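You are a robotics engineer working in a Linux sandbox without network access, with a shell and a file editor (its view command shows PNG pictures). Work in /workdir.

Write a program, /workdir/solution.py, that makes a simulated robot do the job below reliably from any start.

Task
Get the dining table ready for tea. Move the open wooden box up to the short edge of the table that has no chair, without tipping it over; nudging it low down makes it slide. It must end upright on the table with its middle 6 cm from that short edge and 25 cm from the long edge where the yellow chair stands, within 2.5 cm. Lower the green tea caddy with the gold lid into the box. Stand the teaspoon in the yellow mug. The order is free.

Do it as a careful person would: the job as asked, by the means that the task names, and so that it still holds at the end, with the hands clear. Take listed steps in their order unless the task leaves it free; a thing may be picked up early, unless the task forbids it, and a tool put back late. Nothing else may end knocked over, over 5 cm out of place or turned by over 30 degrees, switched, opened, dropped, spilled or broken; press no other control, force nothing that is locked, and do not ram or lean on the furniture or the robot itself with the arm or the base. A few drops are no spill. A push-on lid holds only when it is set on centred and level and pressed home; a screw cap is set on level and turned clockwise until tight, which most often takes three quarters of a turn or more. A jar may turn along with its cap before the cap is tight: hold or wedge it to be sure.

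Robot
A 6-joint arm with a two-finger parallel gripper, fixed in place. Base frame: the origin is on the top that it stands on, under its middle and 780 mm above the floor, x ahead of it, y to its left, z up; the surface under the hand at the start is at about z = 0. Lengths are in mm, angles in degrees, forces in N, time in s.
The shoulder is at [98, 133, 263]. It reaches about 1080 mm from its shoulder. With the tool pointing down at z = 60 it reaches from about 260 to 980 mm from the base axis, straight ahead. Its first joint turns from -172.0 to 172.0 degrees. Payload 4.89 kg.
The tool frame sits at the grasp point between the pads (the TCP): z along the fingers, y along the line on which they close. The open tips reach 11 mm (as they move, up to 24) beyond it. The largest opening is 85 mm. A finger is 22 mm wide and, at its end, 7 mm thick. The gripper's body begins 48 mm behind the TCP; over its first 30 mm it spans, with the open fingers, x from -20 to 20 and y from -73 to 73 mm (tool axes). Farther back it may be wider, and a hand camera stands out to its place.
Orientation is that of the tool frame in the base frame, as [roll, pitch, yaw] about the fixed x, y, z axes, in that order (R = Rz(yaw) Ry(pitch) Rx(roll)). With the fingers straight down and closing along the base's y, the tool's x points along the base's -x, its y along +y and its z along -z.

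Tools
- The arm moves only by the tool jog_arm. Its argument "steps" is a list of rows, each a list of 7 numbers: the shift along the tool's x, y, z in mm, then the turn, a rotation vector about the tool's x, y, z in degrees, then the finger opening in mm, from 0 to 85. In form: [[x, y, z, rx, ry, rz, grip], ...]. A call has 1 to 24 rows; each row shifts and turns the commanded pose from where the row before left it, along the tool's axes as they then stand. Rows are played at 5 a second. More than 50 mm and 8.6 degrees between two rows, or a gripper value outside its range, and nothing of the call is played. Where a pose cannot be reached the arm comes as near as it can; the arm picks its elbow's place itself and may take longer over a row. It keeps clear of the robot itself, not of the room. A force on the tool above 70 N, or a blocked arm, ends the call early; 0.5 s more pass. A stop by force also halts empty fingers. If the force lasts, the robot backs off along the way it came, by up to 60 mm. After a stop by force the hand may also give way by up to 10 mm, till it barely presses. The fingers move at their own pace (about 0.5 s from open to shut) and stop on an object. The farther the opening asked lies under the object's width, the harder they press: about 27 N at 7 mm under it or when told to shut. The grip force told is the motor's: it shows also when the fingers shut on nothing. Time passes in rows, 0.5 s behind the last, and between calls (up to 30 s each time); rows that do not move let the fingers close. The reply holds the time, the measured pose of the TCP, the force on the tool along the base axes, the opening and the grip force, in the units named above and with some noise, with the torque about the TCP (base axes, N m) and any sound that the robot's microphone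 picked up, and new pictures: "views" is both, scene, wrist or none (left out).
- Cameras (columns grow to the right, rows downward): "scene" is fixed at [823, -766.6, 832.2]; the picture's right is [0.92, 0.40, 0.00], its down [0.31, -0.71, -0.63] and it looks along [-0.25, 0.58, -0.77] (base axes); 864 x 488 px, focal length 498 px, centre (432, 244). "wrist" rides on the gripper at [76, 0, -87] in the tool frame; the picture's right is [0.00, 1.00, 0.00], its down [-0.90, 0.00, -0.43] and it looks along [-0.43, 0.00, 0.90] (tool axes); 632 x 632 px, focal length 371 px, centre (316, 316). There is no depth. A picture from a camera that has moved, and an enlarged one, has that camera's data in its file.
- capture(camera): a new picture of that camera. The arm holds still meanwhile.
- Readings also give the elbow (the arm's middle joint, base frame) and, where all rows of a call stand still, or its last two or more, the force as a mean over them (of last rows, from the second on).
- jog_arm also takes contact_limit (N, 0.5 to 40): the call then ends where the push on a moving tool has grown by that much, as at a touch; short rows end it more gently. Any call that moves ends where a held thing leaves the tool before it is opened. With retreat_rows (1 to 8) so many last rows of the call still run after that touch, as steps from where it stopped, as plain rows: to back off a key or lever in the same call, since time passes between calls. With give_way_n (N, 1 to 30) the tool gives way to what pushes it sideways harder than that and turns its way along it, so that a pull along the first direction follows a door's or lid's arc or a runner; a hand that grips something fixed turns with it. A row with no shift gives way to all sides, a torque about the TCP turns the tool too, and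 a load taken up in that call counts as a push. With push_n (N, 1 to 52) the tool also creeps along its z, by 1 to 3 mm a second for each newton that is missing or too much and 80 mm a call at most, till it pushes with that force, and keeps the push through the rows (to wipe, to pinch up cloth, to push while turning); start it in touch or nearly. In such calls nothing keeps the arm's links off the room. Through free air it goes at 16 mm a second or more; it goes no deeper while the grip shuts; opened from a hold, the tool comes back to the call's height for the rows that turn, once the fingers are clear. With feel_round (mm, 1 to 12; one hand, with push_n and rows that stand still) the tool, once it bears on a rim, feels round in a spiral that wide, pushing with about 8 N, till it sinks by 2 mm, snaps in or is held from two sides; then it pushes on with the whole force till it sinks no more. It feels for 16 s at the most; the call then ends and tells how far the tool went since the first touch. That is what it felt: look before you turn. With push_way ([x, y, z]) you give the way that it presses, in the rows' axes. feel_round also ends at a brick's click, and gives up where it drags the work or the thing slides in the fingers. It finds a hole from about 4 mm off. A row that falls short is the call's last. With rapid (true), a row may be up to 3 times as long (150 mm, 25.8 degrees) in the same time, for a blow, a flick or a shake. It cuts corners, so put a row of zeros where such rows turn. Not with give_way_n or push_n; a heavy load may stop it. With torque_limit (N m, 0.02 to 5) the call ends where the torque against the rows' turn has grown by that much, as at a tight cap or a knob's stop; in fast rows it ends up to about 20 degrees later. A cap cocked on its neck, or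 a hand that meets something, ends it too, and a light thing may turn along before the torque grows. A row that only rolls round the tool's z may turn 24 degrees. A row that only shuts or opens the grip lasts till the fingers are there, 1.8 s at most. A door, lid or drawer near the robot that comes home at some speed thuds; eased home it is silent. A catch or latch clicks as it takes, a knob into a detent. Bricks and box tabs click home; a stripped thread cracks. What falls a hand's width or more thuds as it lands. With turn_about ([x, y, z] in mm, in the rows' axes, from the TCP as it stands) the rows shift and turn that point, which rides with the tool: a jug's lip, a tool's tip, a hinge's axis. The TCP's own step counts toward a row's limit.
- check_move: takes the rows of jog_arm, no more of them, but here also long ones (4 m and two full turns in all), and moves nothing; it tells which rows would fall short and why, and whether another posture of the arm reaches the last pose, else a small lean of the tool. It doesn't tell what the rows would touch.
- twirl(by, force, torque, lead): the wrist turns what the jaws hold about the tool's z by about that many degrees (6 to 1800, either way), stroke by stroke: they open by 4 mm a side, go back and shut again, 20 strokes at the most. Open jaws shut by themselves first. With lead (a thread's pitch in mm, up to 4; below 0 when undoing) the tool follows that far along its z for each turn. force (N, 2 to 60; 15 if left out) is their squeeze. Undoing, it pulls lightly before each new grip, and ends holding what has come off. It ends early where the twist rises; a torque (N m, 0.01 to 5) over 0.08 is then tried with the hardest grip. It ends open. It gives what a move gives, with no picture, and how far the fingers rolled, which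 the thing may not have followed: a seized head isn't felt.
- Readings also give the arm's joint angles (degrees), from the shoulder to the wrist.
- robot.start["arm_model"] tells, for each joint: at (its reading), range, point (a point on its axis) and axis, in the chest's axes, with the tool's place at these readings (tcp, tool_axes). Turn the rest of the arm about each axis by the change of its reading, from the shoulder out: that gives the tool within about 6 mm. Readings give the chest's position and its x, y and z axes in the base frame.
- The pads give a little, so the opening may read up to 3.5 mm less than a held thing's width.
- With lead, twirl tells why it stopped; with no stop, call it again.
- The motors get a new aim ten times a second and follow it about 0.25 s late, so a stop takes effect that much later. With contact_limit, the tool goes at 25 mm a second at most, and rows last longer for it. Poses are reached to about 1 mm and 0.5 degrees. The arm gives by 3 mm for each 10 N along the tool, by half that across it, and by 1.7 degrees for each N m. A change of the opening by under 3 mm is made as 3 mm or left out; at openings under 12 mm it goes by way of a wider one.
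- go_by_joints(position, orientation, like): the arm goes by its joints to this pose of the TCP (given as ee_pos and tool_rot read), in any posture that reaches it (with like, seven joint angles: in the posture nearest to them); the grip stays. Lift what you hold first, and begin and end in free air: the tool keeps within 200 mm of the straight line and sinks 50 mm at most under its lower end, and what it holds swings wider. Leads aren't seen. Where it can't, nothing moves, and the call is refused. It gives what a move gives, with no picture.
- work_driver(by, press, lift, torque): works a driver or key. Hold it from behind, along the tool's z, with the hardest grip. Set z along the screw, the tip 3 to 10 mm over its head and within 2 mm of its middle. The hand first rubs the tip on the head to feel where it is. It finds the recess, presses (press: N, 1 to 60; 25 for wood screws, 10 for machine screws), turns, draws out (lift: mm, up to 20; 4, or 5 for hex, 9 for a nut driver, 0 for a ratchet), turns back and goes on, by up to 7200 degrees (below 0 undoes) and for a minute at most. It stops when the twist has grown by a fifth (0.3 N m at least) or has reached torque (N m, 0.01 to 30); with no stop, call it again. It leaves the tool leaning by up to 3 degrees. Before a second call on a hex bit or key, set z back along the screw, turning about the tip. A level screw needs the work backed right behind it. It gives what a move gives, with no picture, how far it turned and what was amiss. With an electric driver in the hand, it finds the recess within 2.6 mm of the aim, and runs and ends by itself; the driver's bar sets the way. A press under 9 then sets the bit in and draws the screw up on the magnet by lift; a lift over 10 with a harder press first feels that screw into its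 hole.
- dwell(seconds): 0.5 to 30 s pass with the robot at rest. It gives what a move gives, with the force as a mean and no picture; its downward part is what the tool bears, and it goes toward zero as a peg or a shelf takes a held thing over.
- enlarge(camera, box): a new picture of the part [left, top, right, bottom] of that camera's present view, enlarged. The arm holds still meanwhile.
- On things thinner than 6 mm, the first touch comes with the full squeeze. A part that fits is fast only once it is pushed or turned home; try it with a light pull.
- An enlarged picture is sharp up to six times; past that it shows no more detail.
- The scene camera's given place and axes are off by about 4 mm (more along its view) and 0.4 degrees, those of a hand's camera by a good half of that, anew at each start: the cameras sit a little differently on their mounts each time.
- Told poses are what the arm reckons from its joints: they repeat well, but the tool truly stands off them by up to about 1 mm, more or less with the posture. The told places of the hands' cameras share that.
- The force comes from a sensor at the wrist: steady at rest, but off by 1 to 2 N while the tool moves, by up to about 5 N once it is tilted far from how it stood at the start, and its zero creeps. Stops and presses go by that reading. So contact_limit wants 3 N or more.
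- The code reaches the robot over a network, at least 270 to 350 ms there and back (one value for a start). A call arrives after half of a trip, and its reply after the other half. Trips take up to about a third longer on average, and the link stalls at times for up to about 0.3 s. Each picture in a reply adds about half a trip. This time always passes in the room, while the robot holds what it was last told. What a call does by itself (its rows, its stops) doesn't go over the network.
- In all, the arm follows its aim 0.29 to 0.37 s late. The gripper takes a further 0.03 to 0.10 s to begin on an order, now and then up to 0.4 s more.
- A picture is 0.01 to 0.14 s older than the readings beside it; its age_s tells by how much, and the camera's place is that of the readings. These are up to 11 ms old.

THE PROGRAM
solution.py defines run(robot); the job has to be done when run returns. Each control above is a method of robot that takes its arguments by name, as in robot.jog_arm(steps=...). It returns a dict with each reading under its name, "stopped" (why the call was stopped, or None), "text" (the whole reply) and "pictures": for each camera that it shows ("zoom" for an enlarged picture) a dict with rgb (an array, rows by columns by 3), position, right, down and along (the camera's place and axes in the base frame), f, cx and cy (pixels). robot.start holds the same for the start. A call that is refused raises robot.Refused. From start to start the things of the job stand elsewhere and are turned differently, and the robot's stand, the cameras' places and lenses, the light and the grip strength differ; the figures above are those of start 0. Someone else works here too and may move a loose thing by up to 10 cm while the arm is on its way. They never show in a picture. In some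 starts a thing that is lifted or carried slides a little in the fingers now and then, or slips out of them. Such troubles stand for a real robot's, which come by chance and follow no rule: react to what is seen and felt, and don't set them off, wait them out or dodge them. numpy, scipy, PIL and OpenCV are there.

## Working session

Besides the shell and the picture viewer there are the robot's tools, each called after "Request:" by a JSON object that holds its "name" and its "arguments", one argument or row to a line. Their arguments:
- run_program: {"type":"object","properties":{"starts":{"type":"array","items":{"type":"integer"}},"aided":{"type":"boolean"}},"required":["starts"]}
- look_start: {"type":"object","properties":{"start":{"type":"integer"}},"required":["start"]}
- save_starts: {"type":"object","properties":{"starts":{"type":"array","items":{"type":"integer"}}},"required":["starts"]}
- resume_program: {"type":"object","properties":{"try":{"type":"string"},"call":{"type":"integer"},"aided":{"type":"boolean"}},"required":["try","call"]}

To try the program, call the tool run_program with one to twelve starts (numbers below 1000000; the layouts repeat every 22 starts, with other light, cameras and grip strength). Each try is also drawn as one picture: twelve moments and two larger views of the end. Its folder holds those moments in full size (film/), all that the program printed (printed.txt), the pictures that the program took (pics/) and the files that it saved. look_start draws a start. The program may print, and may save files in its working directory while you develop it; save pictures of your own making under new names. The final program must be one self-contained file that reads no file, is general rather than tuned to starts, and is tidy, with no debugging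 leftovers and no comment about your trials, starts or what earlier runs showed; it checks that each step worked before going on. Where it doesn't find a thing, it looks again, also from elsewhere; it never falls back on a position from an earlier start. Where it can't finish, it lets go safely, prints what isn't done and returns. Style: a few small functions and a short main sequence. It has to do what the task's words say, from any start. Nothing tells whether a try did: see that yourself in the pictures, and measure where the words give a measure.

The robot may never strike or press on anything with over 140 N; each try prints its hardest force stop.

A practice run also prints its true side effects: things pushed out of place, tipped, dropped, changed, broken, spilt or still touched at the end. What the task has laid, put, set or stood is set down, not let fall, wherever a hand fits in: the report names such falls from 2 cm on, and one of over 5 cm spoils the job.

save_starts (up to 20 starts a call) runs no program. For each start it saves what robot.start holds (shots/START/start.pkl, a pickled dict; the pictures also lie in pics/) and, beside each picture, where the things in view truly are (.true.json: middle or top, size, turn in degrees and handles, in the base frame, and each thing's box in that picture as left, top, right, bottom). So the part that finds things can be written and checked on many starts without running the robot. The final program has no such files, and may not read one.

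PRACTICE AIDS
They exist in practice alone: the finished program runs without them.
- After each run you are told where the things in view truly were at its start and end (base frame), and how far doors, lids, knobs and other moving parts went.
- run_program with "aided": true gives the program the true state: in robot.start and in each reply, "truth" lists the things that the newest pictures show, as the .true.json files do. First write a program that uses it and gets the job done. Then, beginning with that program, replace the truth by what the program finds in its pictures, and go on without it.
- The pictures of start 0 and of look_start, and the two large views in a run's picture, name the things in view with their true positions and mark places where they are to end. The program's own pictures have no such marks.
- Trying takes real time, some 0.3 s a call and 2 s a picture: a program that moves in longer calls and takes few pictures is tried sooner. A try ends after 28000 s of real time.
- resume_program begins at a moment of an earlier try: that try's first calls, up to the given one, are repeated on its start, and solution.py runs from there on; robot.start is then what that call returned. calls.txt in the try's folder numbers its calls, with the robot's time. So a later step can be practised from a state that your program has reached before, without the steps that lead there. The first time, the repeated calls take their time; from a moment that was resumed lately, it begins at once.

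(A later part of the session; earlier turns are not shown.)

```bash
cd /workdir && cat build.sh && wc -l dev/*.py && cat dev/a_geom.py
```

```text
cd /workdir; cat dev/a_geom.py dev/b_sight.py dev/b_eyes.py dev/c_task.py "$@" > solution.py; python3 -m pyflakes solution.py 2>/dev/null; python3 -c "import ast;ast.parse(open('solution.py').read())"; wc -l solution.py
  250 dev/a_geom.py
  104 dev/b_eyes.py
  225 dev/b_sight.py
   36 dev/b_truth.py
  282 dev/c_task.py
   20 dev/cls.py
   31 dev/col.py
   32 dev/col2.py
   14 dev/col3.py
   13 dev/data.py
   20 dev/ev.py
   16 dev/ev2.py
   28 dev/ev3.py
   25 dev/ev4.py
   80 dev/exp1.py
   24 dev/exp2.py
   17 dev/exp3.py
   27 dev/exp4.py
   22 dev/ov.py
   19 dev/show.py
   16 dev/sym.py
   34 dev/z_log.py
 1335 total
"""Get the table ready for tea: spoon into the mug, caddy into the box, box to the edge.

Lengths are in mm and angles in degrees. Places lie on the table top, z = 0.
"""
from collections import namedtuple
from copy import copy
from functools import lru_cache
from itertools import product

import cv2
import numpy as np
from scipy.optimize import minimize
from scipy.spatial.transform import Rotation

UP = np.array([0.0, 0.0, 1.0])
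FROM_SHORT_EDGE, FROM_LONG_EDGE = 56, 255   # the aim: 60 and 250 are asked, within 25

BOX_LENGTH, BOX_WIDTH, BOX_HEIGHT, BOX_WALL = 200, 110, 85, 6
CADDY_WIDTH, LID_WIDTH, CADDY_HEIGHT = 72, 75.4, 102
MUG_RADIUS, MUG_HEIGHT, MUG_HANDLE, MUG_FLOOR = 39, 92, 78, 4
SPOON_LENGTH = 134

OPEN, PUSH_OPENING, SPOON_OPENING = 85, 60, 32
OVER_MUG, OVER_BOX = MUG_HEIGHT + 25, BOX_HEIGHT + 20
SPOON_HOLD = 22                         # from the handle's end
SPOON_LEAN = 20                         # from upright, as it is set into the mug
PAD_CORNER = np.array([-11.0, 0, 23])   # the fingertips' rear corner, in tool axes
CADDY_HOLD = 75                         # any lower and the knuckles touch the lid

# A thing's middle, and the way of its length, its lid's tab, its handle or its bowl.
Place = namedtuple("Place", "at yaw")
Pose = namedtuple("Pose", "at axes")
# A thing in the fingers: its outline in tool axes, and the place and pose that it was taken from.
Held = namedtuple("Held", "name width points place pose")


class Trouble(Exception):
    """A step did not go as planned."""


# ---------------------------------------------------------------- geometry

def turn(axis, angle):
    return Rotation.from_euler(axis, angle, degrees=True).as_matrix()


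def wrap(angle, period=360):
    return (angle + period / 2) % period - period / 2


def way(angle):
    return np.array([np.cos(np.radians(angle)), np.sin(np.radians(angle)), 0.0])


def bearing(vector):
    return np.degrees(np.arctan2(vector[1], vector[0]))


def gap(a, b):
    return np.linalg.norm((a - b)[:2])


def attitude(heading, tilt=0, lean=0):
    """Fingers down, camera toward heading; tilt swings them to the camera, lean sideways."""
    return turn("z", heading) @ np.diag([1.0, -1, -1]) @ turn("x", lean) @ turn("y", tilt)


def raised(pose, height):
    return Pose(pose.at + height * UP, pose.axes)


def block(low, high, spacing=1000):
    """Points of a cuboid: its corners, or a grid of the given spacing."""
    counts = np.ceil(np.abs(np.subtract(high, low)) / spacing).astype(int) + 1
    return np.array(list(product(*map(np.linspace, low, high, counts))))


def tip_reach(opening):
    return np.interp(opening, [0, 32, 55, 72, 85], [24, 23, 20, 16, 11])


def finger_blocks(opening, spacing=1000):
    """Cuboids that enclose the fingers and the palm, in tool axes."""
    half, tip = opening / 2, tip_reach(opening)
    finger = [block((-11, half, tip - 22), (11, half + 8, tip), spacing),
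              block((-13, half, tip - 32), (13, half + 18, tip - 22), spacing),
              block((-19, half, -48), (19, half + 30, tip - 32), spacing),
              block((-20, 0, -78), (20, 50 + 0.55 * half, -48), spacing)]
    return finger + [part * [1, -1, 1] for part in finger]


@lru_cache(maxsize=None)
def hand_points(opening):
    """Points that fill the gripper and its camera, in tool axes."""
    return np.vstack([*finger_blocks(opening, 14),
                      block((-28, -40, -200), (28, 40, -78), 25),
                      block((-40, -25, -200), (40, 25, -78), 25),
                      block((-56, -16, -115), (-32, 16, -79), 16),
                      block((40, -13, -115), (98, 13, -81), 16)])


def clearance(points, things):
    """The least distance from the points to the standing things."""
    sizes = {"box": [(0, BOX_LENGTH / 2, BOX_WIDTH / 2, 0, BOX_HEIGHT)],
             "caddy": [(3, LID_WIDTH / 2 + 4, LID_WIDTH / 2, 0, CADDY_HEIGHT + BOX_WALL)],
             "mug": [(0, 0, 0, MUG_RADIUS, MUG_HEIGHT), (50, MUG_HANDLE - 58, 0, 8, MUG_HEIGHT)],
             "spoon": [(0, SPOON_LENGTH / 2 - 12, 0, 13, 12)],
             "stood spoon": [(0, 0, 0, 55, 130)]}
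    least = 1000.0
    for name, place in things.items():
        local = (points - place.at) @ turn("z", place.yaw)
        for ahead, length, width, radius, height in sizes[name]:
            flat = np.abs(local[:, :2] - [ahead, 0]) - [length, width]
            side = np.linalg.norm(np.maximum(flat, 0), axis=1) + np.minimum(flat.max(1), 0) - radius
            top = local[:, 2] - height
            apart = np.hypot(np.maximum(side, 0), np.maximum(top, 0))
            least = min(least, (apart + np.minimum(np.maximum(side, top), 0)).min())
    return least


# ---------------------------------------------------------------- the arm

class Arm:
    """Moves the tool between poses of the base frame and knows what it can reach."""

    def __init__(self, robot):
        self.robot, self.state, self.opening, self.held = robot, robot.start, OPEN, None
        model = robot.start["arm_model"]
        points = np.array(model["point"]) + robot.start["chest position"]
        across = np.array(model["axis"][1])
        links = np.linalg.norm(np.cross(np.diff(points, axis=0), across), axis=1)
        tool = np.array(model["tcp"]) + robot.start["chest position"]
        centre = points[6] + (points[5] - points[6]) @ model["axis"][6] * np.array(model["axis"][6])
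        self.pivot = points[0]
        self.offset = (centre - self.pivot) @ across
        self.stretch = links[2] + links[3]
        self.wrist = np.linalg.norm(centre - points[5])
        self.hand = np.linalg.norm(tool - centre)

    @property
    def pose(self):
        axes = Rotation.from_euler("xyz", self.state["tool_rot"], degrees=True).as_matrix()
        return Pose(np.array(self.state["ee_pos"]), axes)

    @property
    def width(self):
        return self.state["grip_width"]

    def posture(self, pose):
        """The first and last joint's angles, the spare stretch, and the wrist's housings."""
        x, _, z = pose.axes.T
        centre = pose.at - self.hand * z
        swing = bearing(centre - self.pivot) - np.degrees(
            np.arcsin(min(1, self.offset / gap(centre, self.pivot))))
        across = way(swing + 90)
        link = np.cross(z, across) / np.linalg.norm(np.cross(z, across))
        knee = centre - self.wrist * link
        roll = np.degrees(np.arctan2(np.cross(x, link) @ z, -link @ x))
        spare = self.stretch - np.linalg.norm(knee - self.offset * across - self.pivot)
        housings = np.array([centre, knee, knee - 70 * across, knee - 140 * across])
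        return swing, roll, spare, housings

    def leeway(self, pose):
        """How far a pose is from the limits of the arm's stretch and of its last joint."""
        _, roll, spare, _ = self.posture(pose)
        return min(spare - 7, 2 * (171 - abs(roll)))

    def room(self, poses, opening, things, load=()):
        """How far hand, wrist and load stay off the things at these poses; < 0: no way."""
        leeway = min(map(self.leeway, poses))
        points = np.vstack([hand_points(opening), np.reshape(load, (-1, 3))])
        hand = np.vstack([pose.at + points @ pose.axes.T for pose in poses])
        housings = np.vstack([self.posture(pose)[3] for pose in poses])
        return min(5 * leeway, clearance(hand, things), clearance(housings, things) - 55,
                   housings[:, 2].min() - 55)

    def unwound(self, pose):
        """Place, swing from upright and heading, the last counted as the wrist winds it."""
        axis = np.cross(pose.axes[:, 2], UP)
        sine = np.linalg.norm(axis)
        swing = axis / max(sine, 1e-9) * np.arctan2(sine, -pose.axes[2, 2])
        heading = bearing(Rotation.from_rotvec(-swing).apply(pose.axes[:, 0]))
        first, roll, _, _ = self.posture(pose)
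        wound = first + 180 - roll
        return np.r_[pose.at, swing, wound + wrap(heading - wound)]

    def path(self, start, end, step=45):
        """Poses on the straight way, near enough to each other to be rows."""
        first = self.unwound(start)
        change = self.unwound(end) - first
        angle = np.hypot(np.degrees(np.linalg.norm(change[3:6])), change[6])
        count = int(max(np.linalg.norm(change[:3]) / step, angle / 7.5)) + 1
        states = first + np.linspace(0, 1, count + 1)[:, None] * change
        return [Pose(s[:3], Rotation.from_rotvec(s[3:6]).as_matrix() @ attitude(s[6])) for s in states]

    def play(self, poses, **options):
        """Send the poses as rows; tell whether the robot stopped them."""
        rows = [[*(a.axes.T @ (b.at - a.at)),
                 *Rotation.from_matrix(a.axes.T @ b.axes).as_rotvec(degrees=True), self.opening]
                for a, b in zip(poses, poses[1:] + poses[-1:])]
        for first in range(0, len(rows), 24):
            steps = np.array(rows[first:first + 24], float).tolist()
            self.state = self.robot.jog_arm(steps=steps, **options)
            if self.held and self.width < self.held.width - 4:
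                name, self.held = self.held.name, None
                raise Trouble(f"the {name} slipped out of the fingers")
            if self.state["stopped"]:
                return True
        return False

    def move(self, *stops, step=45):
        """Go through free air by way of these poses."""
        poses = [self.pose]
        for stop in stops:
            poses += self.path(poses[-1], stop, min(step, 25 if self.held else 45))[1:]
        if self.play(poses):
            raise Trouble(f"the arm was stopped ({self.state['stopped']})")
        if np.linalg.norm(self.pose.at - stops[-1].at) > 8:
            raise Trouble("the arm fell short of its aim")

    def feel(self, end, force=5, step=8):
        """Go slowly toward a pose; tell whether the tool met something on the way."""
        return self.play(self.path(self.pose, end, step), contact_limit=force)

    def at_height(self, pose, height):
        """The pose raised to a height, and drawn in toward the base if it takes that."""
        inward = way(bearing(self.pivot - pose.at))
        top = raised(pose, max(0, height - pose.at[2]))
        options = [Pose(top.at + back * inward, pose.axes) for back in range(0, 100, 5)]
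        return next((option for option in options if self.leeway(option) > -2), top)

    def travel(self, end, things):
        """Go up, across and down to a pose, no higher than it takes to clear the things."""
        load, best = self.held.points if self.held else (), None
        for height in range(0, 400, 20):
            tops = [self.at_height(pose, height) for pose in (self.pose, end)]
            room = self.room(self.path(*tops, 25), self.opening, things, load)
            if best is None or room > best[0] + 1:
                best = room, tops
            if room >= 18:
                break
        if best[0] < -15:
            raise Trouble("there is no free way for the arm")
        self.move(*best[1], end)

    def grip(self, opening):
        if opening > self.opening:
            self.held = None
        self.opening = opening
        self.play([self.pose] * 2)
```

```bash
cd /workdir && cat dev/b_sight.py
```

```text
# ---------------------------------------------------------------- pictures

TABLE, WOOD, GOLD, GREEN, BLUE, PALE, GREY = range(7)

# How much each of these colours speaks for or against a kind of surface.
PAINTS = {"wood": (-1, 1, 0.4, 0.2, -1, 0.7, -0.3),
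          "gold": (-1, -0.5, 1, -0.5, -1, 0.4, 0.1),
          "green": (-1, -0.3, 0.2, 1, -1, 0.2, 0),
          "glaze": (-1, -0.3, 1, -1, -1, 0.8, 0.2),
          "china": (-1, 0, 0.4, -1, -1, 1, 1),
          "steel": (-1, 0, 0.7, 0, -1, 1, 1),
          "not steel": (0, 0, -0.7, 0, 0, -1, -1),
          "any": (0, 0, 0, 0, 0, 0, 0)}


def oval(length, width, height, ahead=0):
    return np.array([way(angle) * [length, width, 0] + [ahead, 0, height] for angle in range(0, 360, 20)])


def tin(width, low, high):
    """A square block with rounded corners."""
    return np.array([(width / 2 - 6) * np.sign(way(angle)) + 6 * way(angle) + height * UP
                     for angle in range(15, 360, 30) for height in (low, high)])


SPOON = [("not steel", np.vstack([block((-73, -12, 2), (-72, 12, 2)), oval(28, 21, 6, 46)])),
         ("steel", np.array([[-67, -5.5, 2], [-67, 5.5, 2], [26, 3.2, 11], [26, -3.2, 11]])),
         ("steel", oval(21, 13.5, 7, 46))]
BOWL = [("not steel", oval(28, 21, 6, 46)), SPOON[-1]]
CADDY = [("green", tin(CADDY_WIDTH, 0, 92)),
         ("gold", block((36, -11.5, 94), (45, 11.5, 97))),
         ("gold", tin(LID_WIDTH, 92, CADDY_HEIGHT - 1))]

MUG = [("glaze", block((36, -6, 68), (66, 6, 78))),
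       ("glaze", block((64, -6, 36), (74, 6, 70))),
       ("glaze", np.vstack([oval(36, 36, 2), oval(MUG_RADIUS, MUG_RADIUS, MUG_HEIGHT)])),
       ("china", oval(35, 35, MUG_HEIGHT))]
BOX = [("wood", block((-BOX_LENGTH / 2, -BOX_WIDTH / 2, 0), (BOX_LENGTH / 2, BOX_WIDTH / 2, BOX_HEIGHT)))]
SHAPES = {"box": BOX, "mug": MUG, "caddy": CADDY, "spoon": SPOON}
LEAST_FIT = {"box": 0.45, "mug": 0.55, "caddy": 0.45, "spoon": 0.3}


def hsv(rgb, white):
    balanced = cv2.GaussianBlur(np.float32(rgb / white / 255), (3, 3), 0.6)
    return cv2.split(cv2.cvtColor(balanced, cv2.COLOR_RGB2HSV))


def calibrate(pictures, pose):
    """The grey floor's colour, the table's saturation, and how far aside the camera truly sits."""
    rgb = np.vstack([picture["rgb"][::4, ::4] for picture in pictures])
    high, low = rgb.max(axis=2), rgb.min(axis=2)
    white = np.median(rgb[(low > 70) & (high < 250) & (low > 0.72 * high)], axis=0)
    white /= white.mean()
    hue, saturation, _ = hsv(rgb, white)
    vivid = np.median(saturation[(hue < 28) & (saturation > 0.35)])

    last = pictures[-1]
    right, down, depth = np.array([last["right"], last["down"], last["along"]]) @ (pose.at - last["position"])
    row = int(last["cy"] + last["f"] * down / depth)
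    brightest = np.max([picture["rgb"][row - 35:row + 55].max(axis=2) for picture in pictures], axis=0)
    fingers = brightest < 0.62 * np.median(brightest)
    mirror = max(range(-40, 41), key=lambda shift: (fingers & np.roll(fingers[:, ::-1], shift, axis=1)).sum())
    return white, vivid, np.clip(right - mirror / 2 * depth / last["f"], -4, 4)


class View:
    """A wrist picture, sorted by colour; where the fingers are it has none."""

    def __init__(self, picture, pose, opening, calibration):
        white, vivid, aside = calibration
        self.eye = picture["position"] + aside * np.array(picture["right"])
        lens = [[picture["f"], 0, picture["cx"] - 0.5], [0, picture["f"], picture["cy"] - 0.5], [0, 0, 1]]
        self.matrix = np.array(lens) @ [picture["right"], picture["down"], picture["along"]]
        hue, saturation, value = hsv(picture["rgb"], white)
        hues = [24, 33, 38, 44, 60, 80, 170, 200, 300, 330]
        order = np.array([TABLE, WOOD, WOOD, GOLD, GOLD, GREEN, GREEN, BLUE, BLUE, TABLE])
        saturation *= value / (value + 0.03) / vivid
        strong, tinted = (np.interp(saturation, ramp, [0, 1]) for ramp in ([0.45, 0.65], [0.15, 0.3]))
        shares = np.array([np.interp(hue, hues, order == colour) for colour in range(PALE)])
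        pale = (tinted - strong) * (shares[WOOD] + shares[GOLD])
        self.colours = np.float32([*(strong * shares), pale, 1 - strong - pale])
        fingers = np.zeros(hue.shape, np.uint8)
        for part in finger_blocks(opening):
            fill(fingers, self.pixels(pose.at + part @ pose.axes.T), 1)
        self.colours *= 1 - cv2.dilate(fingers, np.ones((9, 9)))

    def pixels(self, points):
        seen = (points - self.eye) @ self.matrix.T
        return seen[:, :2] / np.maximum(seen[:, 2:], 5)

    def ground(self, pixels, height):
        rays = np.c_[pixels, np.ones(len(pixels))] @ np.linalg.inv(self.matrix).T
        return self.eye + rays * (height - self.eye[2]) / np.minimum(rays[:, 2:], -1e-6)

    def sample(self, points):
        """The colours seen toward these points."""
        column, row = np.round(self.pixels(points)).astype(int).T
        _, rows, columns = self.colours.shape
        inside = (column >= 0) & (column < columns) & (row >= 0) & (row < rows)
        return self.colours[:, row * inside, column * inside] * inside

    def match(self, parts):
        """How many pixels speak for these painted parts, and how many could."""
        outlines = [self.pixels(points) for _, points in parts]
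        corners, size = np.vstack(outlines), self.colours.shape[:0:-1]
        left, top = np.clip(corners.min(axis=0), 0, size).astype(int)
        right, bottom = np.clip(corners.max(axis=0) + 2, 0, size).astype(int)
        if left == right or top == bottom:
            return np.zeros(2)
        labels = np.full((bottom - top, right - left), len(parts), np.uint8)
        for label, outline in enumerate(outlines):
            fill(labels, outline - [left, top], label)
        masks = np.float32(labels.ravel() == np.arange(len(parts))[:, None])
        counts = masks @ self.colours[:, top:bottom, left:right].reshape(len(self.colours), -1).T
        paints = np.array([PAINTS[paint] for paint, _ in parts])
        return np.array([(counts * paints).sum(), counts.sum(axis=1) @ paints.max(axis=1)])

    def over(self, table, height):
        """This view without the pixels that nothing so high on the table could cover."""
        shape = self.colours.shape[1:]
        pixels = np.argwhere(np.ones(shape))[:, ::-1]
        margins = [table.margin(self.ground(pixels, z)) for z in (0, height)]
        view = copy(self)
        view.colours = self.colours * (np.maximum(*margins) > 3 - height / 5).reshape(shape)
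        return view

    def patches(self, paint, height):
        """The middles and long ways of the larger patches of a paint."""
        mask = np.uint8(np.tensordot(PAINTS[paint], self.colours, 1) > 0.35)
        _, labels, sizes, _ = cv2.connectedComponentsWithStats(cv2.medianBlur(mask, 3))
        places = []
        for label in 1 + np.argsort(-sizes[1:, cv2.CC_STAT_AREA])[:6]:
            if sizes[label, cv2.CC_STAT_AREA] > 60:
                points = self.ground(np.argwhere(labels == label)[:, ::-1], height)
                middle, _, angle = cv2.minAreaRect(np.float32(points[:, :2]))
                places.append(Place(np.r_[middle, 0], angle))
        return places


def fill(image, outline, value):
    hull = cv2.convexHull(np.int32(np.clip(outline, -5000, 5000) * 16))
    cv2.fillConvexPoly(image, hull, value, shift=4)


def placed(parts, at, axes):
    return [(paint, at + points @ axes.T) for paint, points in parts]


def agreement(views, parts):
    """The pixels that speak for these parts, as a count and as a share."""
    count, possible = sum(view.match(parts) for view in views)
    return count, count / (possible + 100)


def find(name, views, table, last=None):
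    """Where a thing stands on the table, and how well that fits the pictures.

    Given its last place, only follow it from there, and only as far as the pictures ask.
    """
    parts = SHAPES[name]
    paint, top = parts[-1]
    views = [view.over(table, top[:, 2].max()) for view in views]

    def judge(state):
        return agreement(views, placed(parts, state * [1, 1, 0], turn("z", state[2])))

    def polish(start, step, stiffness=0):
        simplex = start + step * np.vstack([np.zeros(3), np.eye(3)])
        return minimize(lambda state: stiffness * np.linalg.norm(state - start) - judge(state)[0],
                        start, method="Nelder-Mead",
                        options={"initial_simplex": simplex, "xatol": step / 20, "fatol": np.inf}).x

    def best(states, count=1):
        return sorted(states, key=lambda state: -judge(state)[0])[:count]

    if last:
        start = last.at + last.yaw * UP
        state = polish(start, 5, 0.004 * abs(judge(start)[0]))
    else:
        starts = [patch.at + (patch.yaw + angle) * UP for view in views
                  for patch in view.patches(paint, top[:, 2].mean()) for angle in range(0, 360, 30)]
        if not starts:
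            return None, 0
        state, = best([polish(start, 8) for start in best(starts, 6)])
        state, = best([polish(state + quarter * UP, 4) for quarter in (0, 90, 180, 270)])
    return Place(state * [1, 1, 0], wrap(state[2])), judge(state)[1]


class Table:
    """The table's end that has no chair: its edges, and where the box is to stand."""

    def __init__(self, views, pivot):
        points = block((-1300, -1300, 0), (1300, 1300, 0), 5) + pivot * [1, 1, 0]
        colours = sum(view.sample(points) for view in views)
        seen = colours.sum(axis=0) > 0.5
        points, colours = points[seen], colours[:, seen] / colours[:, seen].sum(axis=0)
        votes = colours[TABLE] - colours[BLUE] - colours[GREY]
        middle = np.median(points[votes > 0.5], axis=0)
        yaw = max(np.arange(0, 90, 2.0), key=lambda yaw: self.edges(points[::7], votes[::7], middle, yaw)[0])
        yaw = max(yaw + np.arange(-2, 2, 0.2), key=lambda yaw: self.edges(points, votes, middle, yaw)[0])
        _, self.ways, self.limits = self.edges(points, votes, middle, yaw)
        beyond = points @ self.ways.T - self.limits
        strips = (beyond > 20) & (beyond < 350) & (np.roll(beyond, 1, 1) < 0) & (np.roll(beyond, -1, 1) < 0)
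        yellow, blue = (colours[[GOLD, BLUE]] @ strips) / (strips.sum(axis=0) + 1)
        free = np.argmin(np.where(strips.sum(axis=0) > 3000, yellow + blue, 2))
        chair = max((free + 1) % 4, (free - 1) % 4, key=lambda side: yellow[side])
        self.goal = Place((self.limits[free] - FROM_SHORT_EDGE) * self.ways[free]
                          + (self.limits[chair] - FROM_LONG_EDGE) * self.ways[chair],
                          bearing(self.ways[chair]))

    @staticmethod
    def edges(points, votes, middle, yaw):
        """The rectangle of this yaw that holds the most votes: their sum, and its sides."""
        ways = np.array([way(yaw + quarter) for quarter in (0, 90, 180, 270)])
        spans, limits = (points - middle) @ ways.T, np.full(4, 250)
        for side in 2 * [0, 1, 2, 3]:
            within = np.delete(spans < limits, side, axis=1).all(axis=1) & (spans[:, side] > 0)
            limits[side] = np.bincount(spans[within, side].astype(int), votes[within]).cumsum().argmax() + 1
        return votes[(spans < limits).all(axis=1)].sum(), ways, limits + ways @ middle

    def margin(self, points):
        """How far inside the table's edges the points lie."""
        return (self.limits - points @ self.ways.T).min(axis=-1)
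```

```bash
cd /workdir && cat dev/b_eyes.py dev/z_log.py
```

```text
def spoon_in_hand(tilt, hold=SPOON_HOLD):
    """The held spoon's middle and axes, in tool axes."""
    axes = attitude(0, tilt).T
    return Pose(PAD_CORNER + (SPOON_LENGTH / 2 - hold) * axes[:, 0], axes)


def spoon_in_mug(view, mug):
    """How well the picture shows a handle that leans out over the mug's rim."""
    def handle(half_width, out, up):
        return np.vstack([block((33, -half_width, MUG_HEIGHT), (33, half_width, MUG_HEIGHT)),
                          block((out, -half_width, up), (out, half_width, up))])

    itself = placed([("any", points * [1.08, 1.08, 1]) for _, points in MUG], mug.at, turn("z", mug.yaw))
    return max(agreement([view], placed([("not steel", handle(12, out + 4, up + 4)), ("steel", handle(4, out, up))],
                                        mug.at, turn("z", yaw)) + itself)[1]
               for yaw in range(0, 360, 3) for out, up in ((45, 114), (48, 122)))


class Eyes:
    """Looks with the wrist camera and keeps the places of the things."""

    def __init__(self, robot, arm):
        self.robot, self.arm = robot, arm
        self.things, self.calibration, self.table = {}, None, None

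    def shoot(self):
        return self.robot.capture(camera="wrist")["pictures"]["wrist"], self.arm.pose, self.arm.width

    def look(self):
        """A new view; it also shows whether a held caddy still sits in the fingers as it should."""
        view, pose = View(*self.shoot(), self.calibration), self.arm.pose
        if self.arm.held and self.arm.held.name == "caddy":
            fits = [agreement([view], placed(CADDY, pose.at - CADDY_HOLD * UP, turn("z", yaw)))[1]
                    for yaw in bearing(pose.axes[:, 0]) + np.array([0, 180])]
            if max(fits) < 0.3:
                raise Trouble("the caddy has slid in the fingers")
        return view

    def sweep(self, radius, bearings):
        """Views from an arc high over the table."""
        shots = []
        for angle in bearings[::1 if bearing(self.arm.pose.at) < 0 else -1]:
            at = self.arm.pivot * [1, 1, 0] + radius * way(angle) + 520 * UP
            self.arm.travel(Pose(at, attitude(angle + 180)), self.things)
            shots.append(self.shoot())
        self.calibration = self.calibration or calibrate([shot[0] for shot in shots], self.arm.pose)
        return [View(*shot, self.calibration) for shot in shots]

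    def survey(self):
        """Find the table and the things on it; for what is missing, look again from elsewhere."""
        found = {name: place for name, place in self.things.items() if name == "stood spoon"}
        self.arm.grip(OPEN)
        for radius, widest in ((560, 70), (660, 80), (400, 90)):
            views = self.sweep(radius, np.linspace(-widest, widest, 5 if widest == 70 else 6))
            self.table = self.table or Table(views, self.arm.pivot)
            for name in SHAPES.keys() - found.keys():
                place, fit = find(name, views, self.table)
                if fit > LEAST_FIT[name]:
                    found[name] = place
            if len({name.split()[-1] for name in found}) == 4:
                break
        self.things = found

    def inspect(self, name):
        """Find a thing anew from close above it."""
        if name not in self.things:
            raise Trouble(f"the {name} is nowhere to be seen")
        at = self.things[name].at
        headings = bearing(self.arm.pivot - at) + np.array([0, 45, -45, 90, -90, 135, -135])
        poses = [Pose(at - ahead * way(heading) + 260 * UP, attitude(heading))
                 for ahead in (30, -20, -70, -140) for heading in headings]
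        if not self.arm.held:
            self.arm.grip(OPEN)
        self.arm.travel(next((pose for pose in poses if self.arm.leeway(pose) > 5), poses[-7]), self.things)
        view = self.look()
        place, fit = find(name, [view], self.table)
        if fit < LEAST_FIT[name]:
            raise Trouble(f"the {name} is not where it was")
        self.things[name] = place
        if name == "mug":
            self.things.pop("stood spoon", None)
            if spoon_in_mug(view, place) > 0.2:
                self.things["stood spoon"] = place

    def stayed(self, name, tolerance):
        """Tell from where the hand is whether a thing has stayed, and correct its place."""
        place, fit = find(name, [self.look()], self.table, self.things[name])
        if fit < 0.2 or gap(place.at, self.things[name].at) > tolerance:
            return False
        self.things[name] = place
        return True

    def held_spoon(self, tilt):
        """The tool's tilt against the held spoon and the hold on it, as its bowl shows them."""
        view, pose = self.look(), self.arm.pose

        def fit(grip):
            at, axes = spoon_in_hand(*grip)
            return agreement([view], placed(BOWL, pose.at + pose.axes @ at, pose.axes @ axes))[1]

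        grip = max(product(np.arange(tilt - 10, 110, 2), range(2, 32, 4)), key=fit)
        return grip if fit(grip) > max(0.5, fit((tilt, SPOON_HOLD)) + 0.1) else (tilt, SPOON_HOLD)


import pickle, sys
_L = open('log.txt', 'w')
_n = [0]
_T = {}
def _log(*a): print(*a, file=_L, flush=True)
_shoot = Eyes.shoot
def _dev_shoot(self):
    r = self.robot.capture(camera='wrist'); _n[0] += 1
    if not _T: _T.update({t['name']: t for t in self.robot.start.get('truth', [])})
    _T.update({t['name']: t for t in r.get('truth', [])})
    pic = dict(r['pictures']['wrist']); rgb = pic.pop('rgb'); pic['png'] = cv2.imencode('.jpg', rgb, [1, 98])[1]
    f = sys._getframe(1); tags = []
    while f and f.f_code.co_name != 'run':
        tags.append(f.f_code.co_name + (' ' + str(f.f_locals['name']) if f.f_code.co_name in ('inspect', 'stayed') else '')); f = f.f_back
    tag = next((t for t in tags if t not in ('look', 'sweep')), '')
    pickle.dump(dict(pic=pic, truth=dict(_T), tag=tag, pose=tuple(self.arm.pose), width=self.arm.width, known={k: tuple(v) for k, v in self.things.items()}), open(f'v{_n[0]:02d}.pkl', 'wb'))
    _log(f"v{_n[0]:02d}", '<'.join(t for t in tags if t not in ('look', 'sweep', 'attempt')), self.arm.state['clock'], self.arm.state['ee_pos'], self.arm.width)
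    return r['pictures']['wrist'], self.arm.pose, self.arm.width
Eyes.shoot = _dev_shoot
def _wrap(owner, name, fmt):
    old = owner[name] if isinstance(owner, dict) else getattr(owner, name)
    def new(*a, **k):
        r = old(*a, **k); _log('    ', name, fmt(a, k, r)); return r
    if isinstance(owner, dict): owner[name] = new
    else: setattr(owner, name, new)
_wrap(globals(), 'find', lambda a, k, r: f"{a[0]} {r[0] and r[0].at[:2].round(1)} {r[0] and round(r[0].yaw, 1)} q{r[1]:.2f}")
_wrap(globals(), 'spoon_in_mug', lambda a, k, r: f"{r:.2f}")
_wrap(Eyes, 'held_spoon', lambda a, k, r: f"{a[1:]} -> {r}")
_wrap(Arm, 'feel', lambda a, k, r: f"{r} left {(a[0].pose.at - a[1].at).round(1)} F{a[0].state['contact_force']} w{a[0].width}")
_attempt = attempt
def attempt(step, *a):
    r = _attempt(step, *a); _log('==', step.__name__, r); return r
```

```bash
cd /workdir && cat dev/c_task.py
```

```text
# ---------------------------------------------------------------- handling

def others(things, *names):
    return {name: place for name, place in things.items() if name not in names}


def approach(arm, eyes, name, plan, hover, low):
    """Come down to just over a pose planned on a thing, which may get moved meanwhile.

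    The plan is a function that gives the pose and anything else; its last result is returned.
    """
    trusted = False
    for _ in range(5):
        arm.travel(raised(plan()[0], hover), eyes.things)
        if eyes.stayed(name, 15) or trusted:
            result = plan()
            arm.travel(raised(result[0], hover), eyes.things)
            if not arm.feel(raised(result[0], low), force=4) and (eyes.stayed(name, 7) or trusted):
                return result
            arm.move(raised(result[0], hover))
        before = eyes.things[name]
        eyes.inspect(name)
        trusted = gap(before.at, eyes.things[name].at) < 5
    raise Trouble(f"the way to the {name} is blocked")


def take(arm, eyes, name, opening, widths, points):
    """Shut the fingers on a thing and make sure that it is between them."""
    arm.grip(opening)
    if not widths[0] < arm.width < widths[1]:
        raise Trouble(f"the fingers did not get the {name}")
    arm.held = Held(name, arm.width, points, eyes.things.pop(name), arm.pose)


def let_go(arm, eyes):
    """Set what is held back down where it was taken, and raise the open hand."""
    if arm.held:
        _, _, _, place, pose = arm.held
        arm.travel(raised(pose, 120), eyes.things)
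        arm.feel(raised(pose, -5), force=4, step=5)
    arm.grip(min(OPEN, max(arm.opening, arm.width + 20)))
    arm.move(arm.at_height(arm.pose, 200))


# ---------------------------------------------------------------- the spoon

def spoon_points(*grip):
    """Points along the held spoon in tool axes, from the handle's end to the tip."""
    at, axes = spoon_in_hand(*grip)
    return at + block((-SPOON_LENGTH / 2, 0, 5), (SPOON_LENGTH / 2, 0, 5), 20) @ axes.T


def plan_spoon_grip(arm, things):
    """A pinch near the handle's end, and its tilt: toward the bowl as far as there is room."""
    spoon, options = things["spoon"], []
    hold = spoon.at - (SPOON_LENGTH / 2 - SPOON_HOLD) * way(spoon.yaw)
    for tilt, askew in product((30, 20, 10, 0, -10), (0, 6, -6, 12, -12)):
        axes = attitude(spoon.yaw + askew, tilt)
        pose = Pose(hold - axes @ PAD_CORNER, axes)
        room = arm.room([raised(pose, h) for h in (0, 40, 80, 120)], SPOON_OPENING, others(things, "spoon"))
        if room > 4:
            options.append((min(room, 20) + 0.3 * tilt - 0.7 * abs(askew), pose, tilt))
    if not options:
        raise Trouble("there is no room to pinch the spoon")
    return max(options, key=lambda option: option[0])[1:]


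def plan_spoon_stand(arm, things, tilt, hold):
    """The pose that stands the held spoon on the mug's floor, and the way that it leans."""
    mug, tip, options = things["mug"], spoon_points(tilt, hold)[-1], []
    for aside in range(-120, 121, 20):
        heading = bearing(arm.pivot - mug.at) + aside
        axes = attitude(heading, tilt + SPOON_LEAN - 90)
        pose = Pose(mug.at + 12 * way(heading) + MUG_FLOOR * UP - axes @ tip, axes)
        room = arm.room([pose, raised(pose, OVER_MUG)], SPOON_OPENING, others(things, "mug"))
        if room > 2:
            options.append((min(room, 40) - 0.05 * abs(aside), pose, heading + 180))
    if not options:
        raise Trouble("there is no room at the mug")
    return max(options, key=lambda option: option[0])[1:]


def pick_spoon(arm, eyes):
    """Pinch the spoon off the table; return the tool's tilt against it."""
    arm.grip(SPOON_OPENING)
    pose, tilt = approach(arm, eyes, "spoon", lambda: plan_spoon_grip(arm, eyes.things), 110, 14)
    if not arm.feel(raised(pose, -6), force=4, step=2) or arm.pose.at[2] > pose.at[2] + 9:
        raise Trouble("the fingertips did not find the table")
    arm.move(raised(arm.pose, 1))
    take(arm, eyes, "spoon", 0, (4, 18), spoon_points(tilt))
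    arm.move(raised(arm.pose, 40), step=15)
    return tilt


def stand_spoon(arm, eyes):
    """Take the spoon by its handle and set it down in the mug, bowl first."""
    if "spoon" not in eyes.things:
        raise Trouble("the spoon is nowhere to be seen")
    eyes.inspect("mug")
    tilt = pick_spoon(arm, eyes)
    pose, lean = plan_spoon_stand(arm, eyes.things, tilt, SPOON_HOLD)
    arm.travel(Pose(pose.at + OVER_MUG * UP - 130 * way(lean), pose.axes), eyes.things)
    grip = eyes.held_spoon(tilt)
    arm.held = arm.held._replace(points=spoon_points(*grip))
    pose, _ = approach(arm, eyes, "mug", lambda: plan_spoon_stand(arm, eyes.things, *grip), OVER_MUG, 30)
    if not arm.feel(raised(pose, -20), force=3, step=2):
        raise Trouble("the spoon did not come to stand on the mug's floor")
    arm.grip(SPOON_OPENING)
    eyes.things["stood spoon"] = eyes.things["mug"]
    back = Pose(arm.pose.at - 50 * arm.pose.axes[:, 2], arm.pose.axes)
    arm.move(back, arm.at_height(back, back.at[2] + 50), step=20)
    eyes.inspect("mug")
    if not spoon_stands(eyes):
        raise Trouble("the spoon does not show in the mug")


# ---------------------------------------------------------------- the caddy

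def plan_upright(arm, place, height, things):
    """Of the two upright poses over a place, half a turn apart, the better one."""
    options = []
    for heading in (place.yaw, place.yaw + 180):
        pose = Pose(place.at + height * UP, attitude(heading))
        room = arm.room([raised(pose, h) for h in (0, 30, 60, OVER_BOX)], OPEN, things)
        if room > 1:
            options.append((min(room, 15) - 0.01 * abs(arm.posture(pose)[1]), pose))
    if not options:
        raise Trouble("the caddy cannot be handled there")
    return max(options, key=lambda option: option[0])[1:]


def plan_caddy_grip(arm, things):
    """The pose that takes the caddy by the two sides that have neither tab nor hinge."""
    return plan_upright(arm, things["caddy"], CADDY_HOLD, others(things, "caddy"))


def plan_caddy_drop(arm, things):
    """The pose that stands the caddy amid the box, the fingers toward its ends."""
    middle = Place(things["box"].at, things["box"].yaw + 90)
    return plan_upright(arm, middle, CADDY_HOLD + BOX_WALL, others(things, "box", "caddy"))


def pick_caddy(arm, eyes):
    eyes.inspect("caddy")
    approach(arm, eyes, "caddy", lambda: plan_caddy_grip(arm, eyes.things), 65, 0)
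    take(arm, eyes, "caddy", 60, (68, 80), block((-38, -38, 0), (38, 38, CADDY_HOLD), 20))
    arm.move(raised(arm.pose, OVER_BOX), step=15)
    eyes.look()


def lower_caddy(arm, eyes):
    """Lower the caddy into the box until it stands on the box's floor."""
    eyes.inspect("box")
    plan_caddy_drop(arm, eyes.things)
    pick_caddy(arm, eyes)
    pose, = approach(arm, eyes, "box", lambda: plan_caddy_drop(arm, eyes.things), OVER_BOX, 35)
    if not arm.feel(raised(pose, -10), step=3):
        raise Trouble("the caddy did not come to stand on the box's floor")
    arm.grip(OPEN)
    eyes.things["caddy"] = Place(pose.at * [1, 1, 0], eyes.things["box"].yaw + 90)
    arm.move(raised(arm.pose, 70), step=15)
    eyes.inspect("caddy")
    if not caddy_is_in(eyes):
        raise Trouble("the caddy does not show in the box")


# ---------------------------------------------------------------- the box

def plan_push(arm, box, goal, side, things):
    """Two fingertips low on one wall, pushing the box level with its goal.

    Returns the push's merit, its first and last pose, and the box's new place.
    """
    heading = box.yaw + side
    most = abs((goal.at - box.at) @ way(heading)) / 8
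    twist = np.clip(wrap(goal.yaw - box.yaw, 180), -most, most)
    distance = (goal.at - box.at) @ way(heading + twist)
    after = Place(box.at + distance * way(heading + twist / 2), box.yaw + twist)
    depth = BOX_WIDTH / 2 if side % 180 else BOX_LENGTH / 2
    outline = block((-BOX_LENGTH / 2, -BOX_WIDTH / 2, 5), (BOX_LENGTH / 2, BOX_WIDTH / 2, 5), 15)
    swept = np.vstack([at + outline @ turn("z", box.yaw).T for at in np.linspace(box.at, after.at, 12)])

    def behind(place, lean, back):
        ahead = way(place.yaw + side)
        axes = attitude(place.yaw + side + 180, -15, lean)
        tips = axes @ [-11, 0, tip_reach(PUSH_OPENING)]
        lowest = (hand_points(PUSH_OPENING) @ axes[2]).min()
        return Pose(place.at - (depth + back) * ahead - tips * [1, 1, 0] + (12 - lowest) * UP, axes)

    options = []
    for lean in (0, 15, -15, 30, -30):
        first, last = behind(box, lean, 14), behind(after, lean, 0)
        poses = arm.path(first, last) + [raised(first, 60), raised(first, 110), raised(last, 110)]
        room = min(arm.room(poses, PUSH_OPENING, things), clearance(swept, things))
        options.append((min(room, 20) - 0.2 * abs(lean), first, last, after))
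    return max(options, key=lambda option: option[0])


def choose_push(arm, eyes):
    """The first of the one or two pushes that take the box to its goal."""
    box, goal = eyes.things["box"], eyes.table.goal
    things = others(eyes.things, "box", "caddy" if caddy_is_in(eyes) else None)
    misses = {side: (goal.at - box.at) @ way(box.yaw + side) for side in (0, 180, 90, 270)}
    sides = [side for side, miss in misses.items() if miss >= min(5, max(misses.values()))]
    options = []
    for rank, side in enumerate(sides):
        push = plan_push(arm, box, goal, side, things)
        rest = [plan_push(arm, push[-1], goal, other, things)[0] for other in sides if other != side]
        if push[0] > 0:
            options.append((min([push[0], *rest]) - 5 * rank, push[1:]))
    if not options:
        raise Trouble("there is no room to push the box")
    return max(options, key=lambda option: option[0])[1]


def slide_box(arm, eyes):
    """Nudge the box low down, along and then toward the short edge."""
    for _ in range(6):
        eyes.inspect("box")
        if box_is_there(eyes, 8):
            return
        arm.grip(PUSH_OPENING)
        _, last, after = approach(arm, eyes, "box", lambda: choose_push(arm, eyes), 110, 0)
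        if arm.feel(last, force=15, step=15):
            raise Trouble("the box met something")
        clear = Pose(last.at + 14 * way(bearing(last.axes[:, 0])), last.axes)
        arm.move(clear, arm.at_height(clear, clear.at[2] + 110), step=25)
        if caddy_is_in(eyes):
            eyes.things["caddy"] = Place(after.at, after.yaw + 90)
        eyes.things["box"] = after


# ---------------------------------------------------------------- the job

def spoon_stands(eyes):
    return "stood spoon" in eyes.things and "spoon" not in eyes.things


def caddy_is_in(eyes):
    if not {"caddy", "box"} <= eyes.things.keys():
        return False
    box = eyes.things["box"]
    along, across, _ = np.abs((eyes.things["caddy"].at - box.at) @ turn("z", box.yaw))
    return along < (BOX_LENGTH - CADDY_WIDTH) / 2 + 5 and across < (BOX_WIDTH - CADDY_WIDTH) / 2 + 5


def box_is_there(eyes, tolerance=14):
    return "box" in eyes.things and gap(eyes.things["box"].at, eyes.table.goal.at) < tolerance


STEPS = [("stand the teaspoon in the mug", stand_spoon, spoon_stands),
         ("lower the caddy into the box", lower_caddy, caddy_is_in),
         ("move the box to the table's edge", slide_box, box_is_there)]


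def attempt(step, *arguments):
    """Run a step; tell whether it went through."""
    try:
        step(*arguments)
    except Trouble as trouble:
        print(f"Trouble: {trouble}.")
        return False
    return True


def run(robot):
    arm = Arm(robot)
    eyes = Eyes(robot, arm)
    eyes.survey()
    for _ in range(4):
        for _, step, is_done in STEPS:
            if not is_done(eyes) and not attempt(step, arm, eyes):
                attempt(let_go, arm, eyes)
                attempt(eyes.survey)
        attempt(eyes.survey)
        attempt(eyes.inspect, "mug")
        undone = [words for words, _, is_done in STEPS if not is_done(eyes)]
        if not undone:
            break
    print("Not done: " + "; ".join(undone) if undone else "The table is ready for tea.")
```

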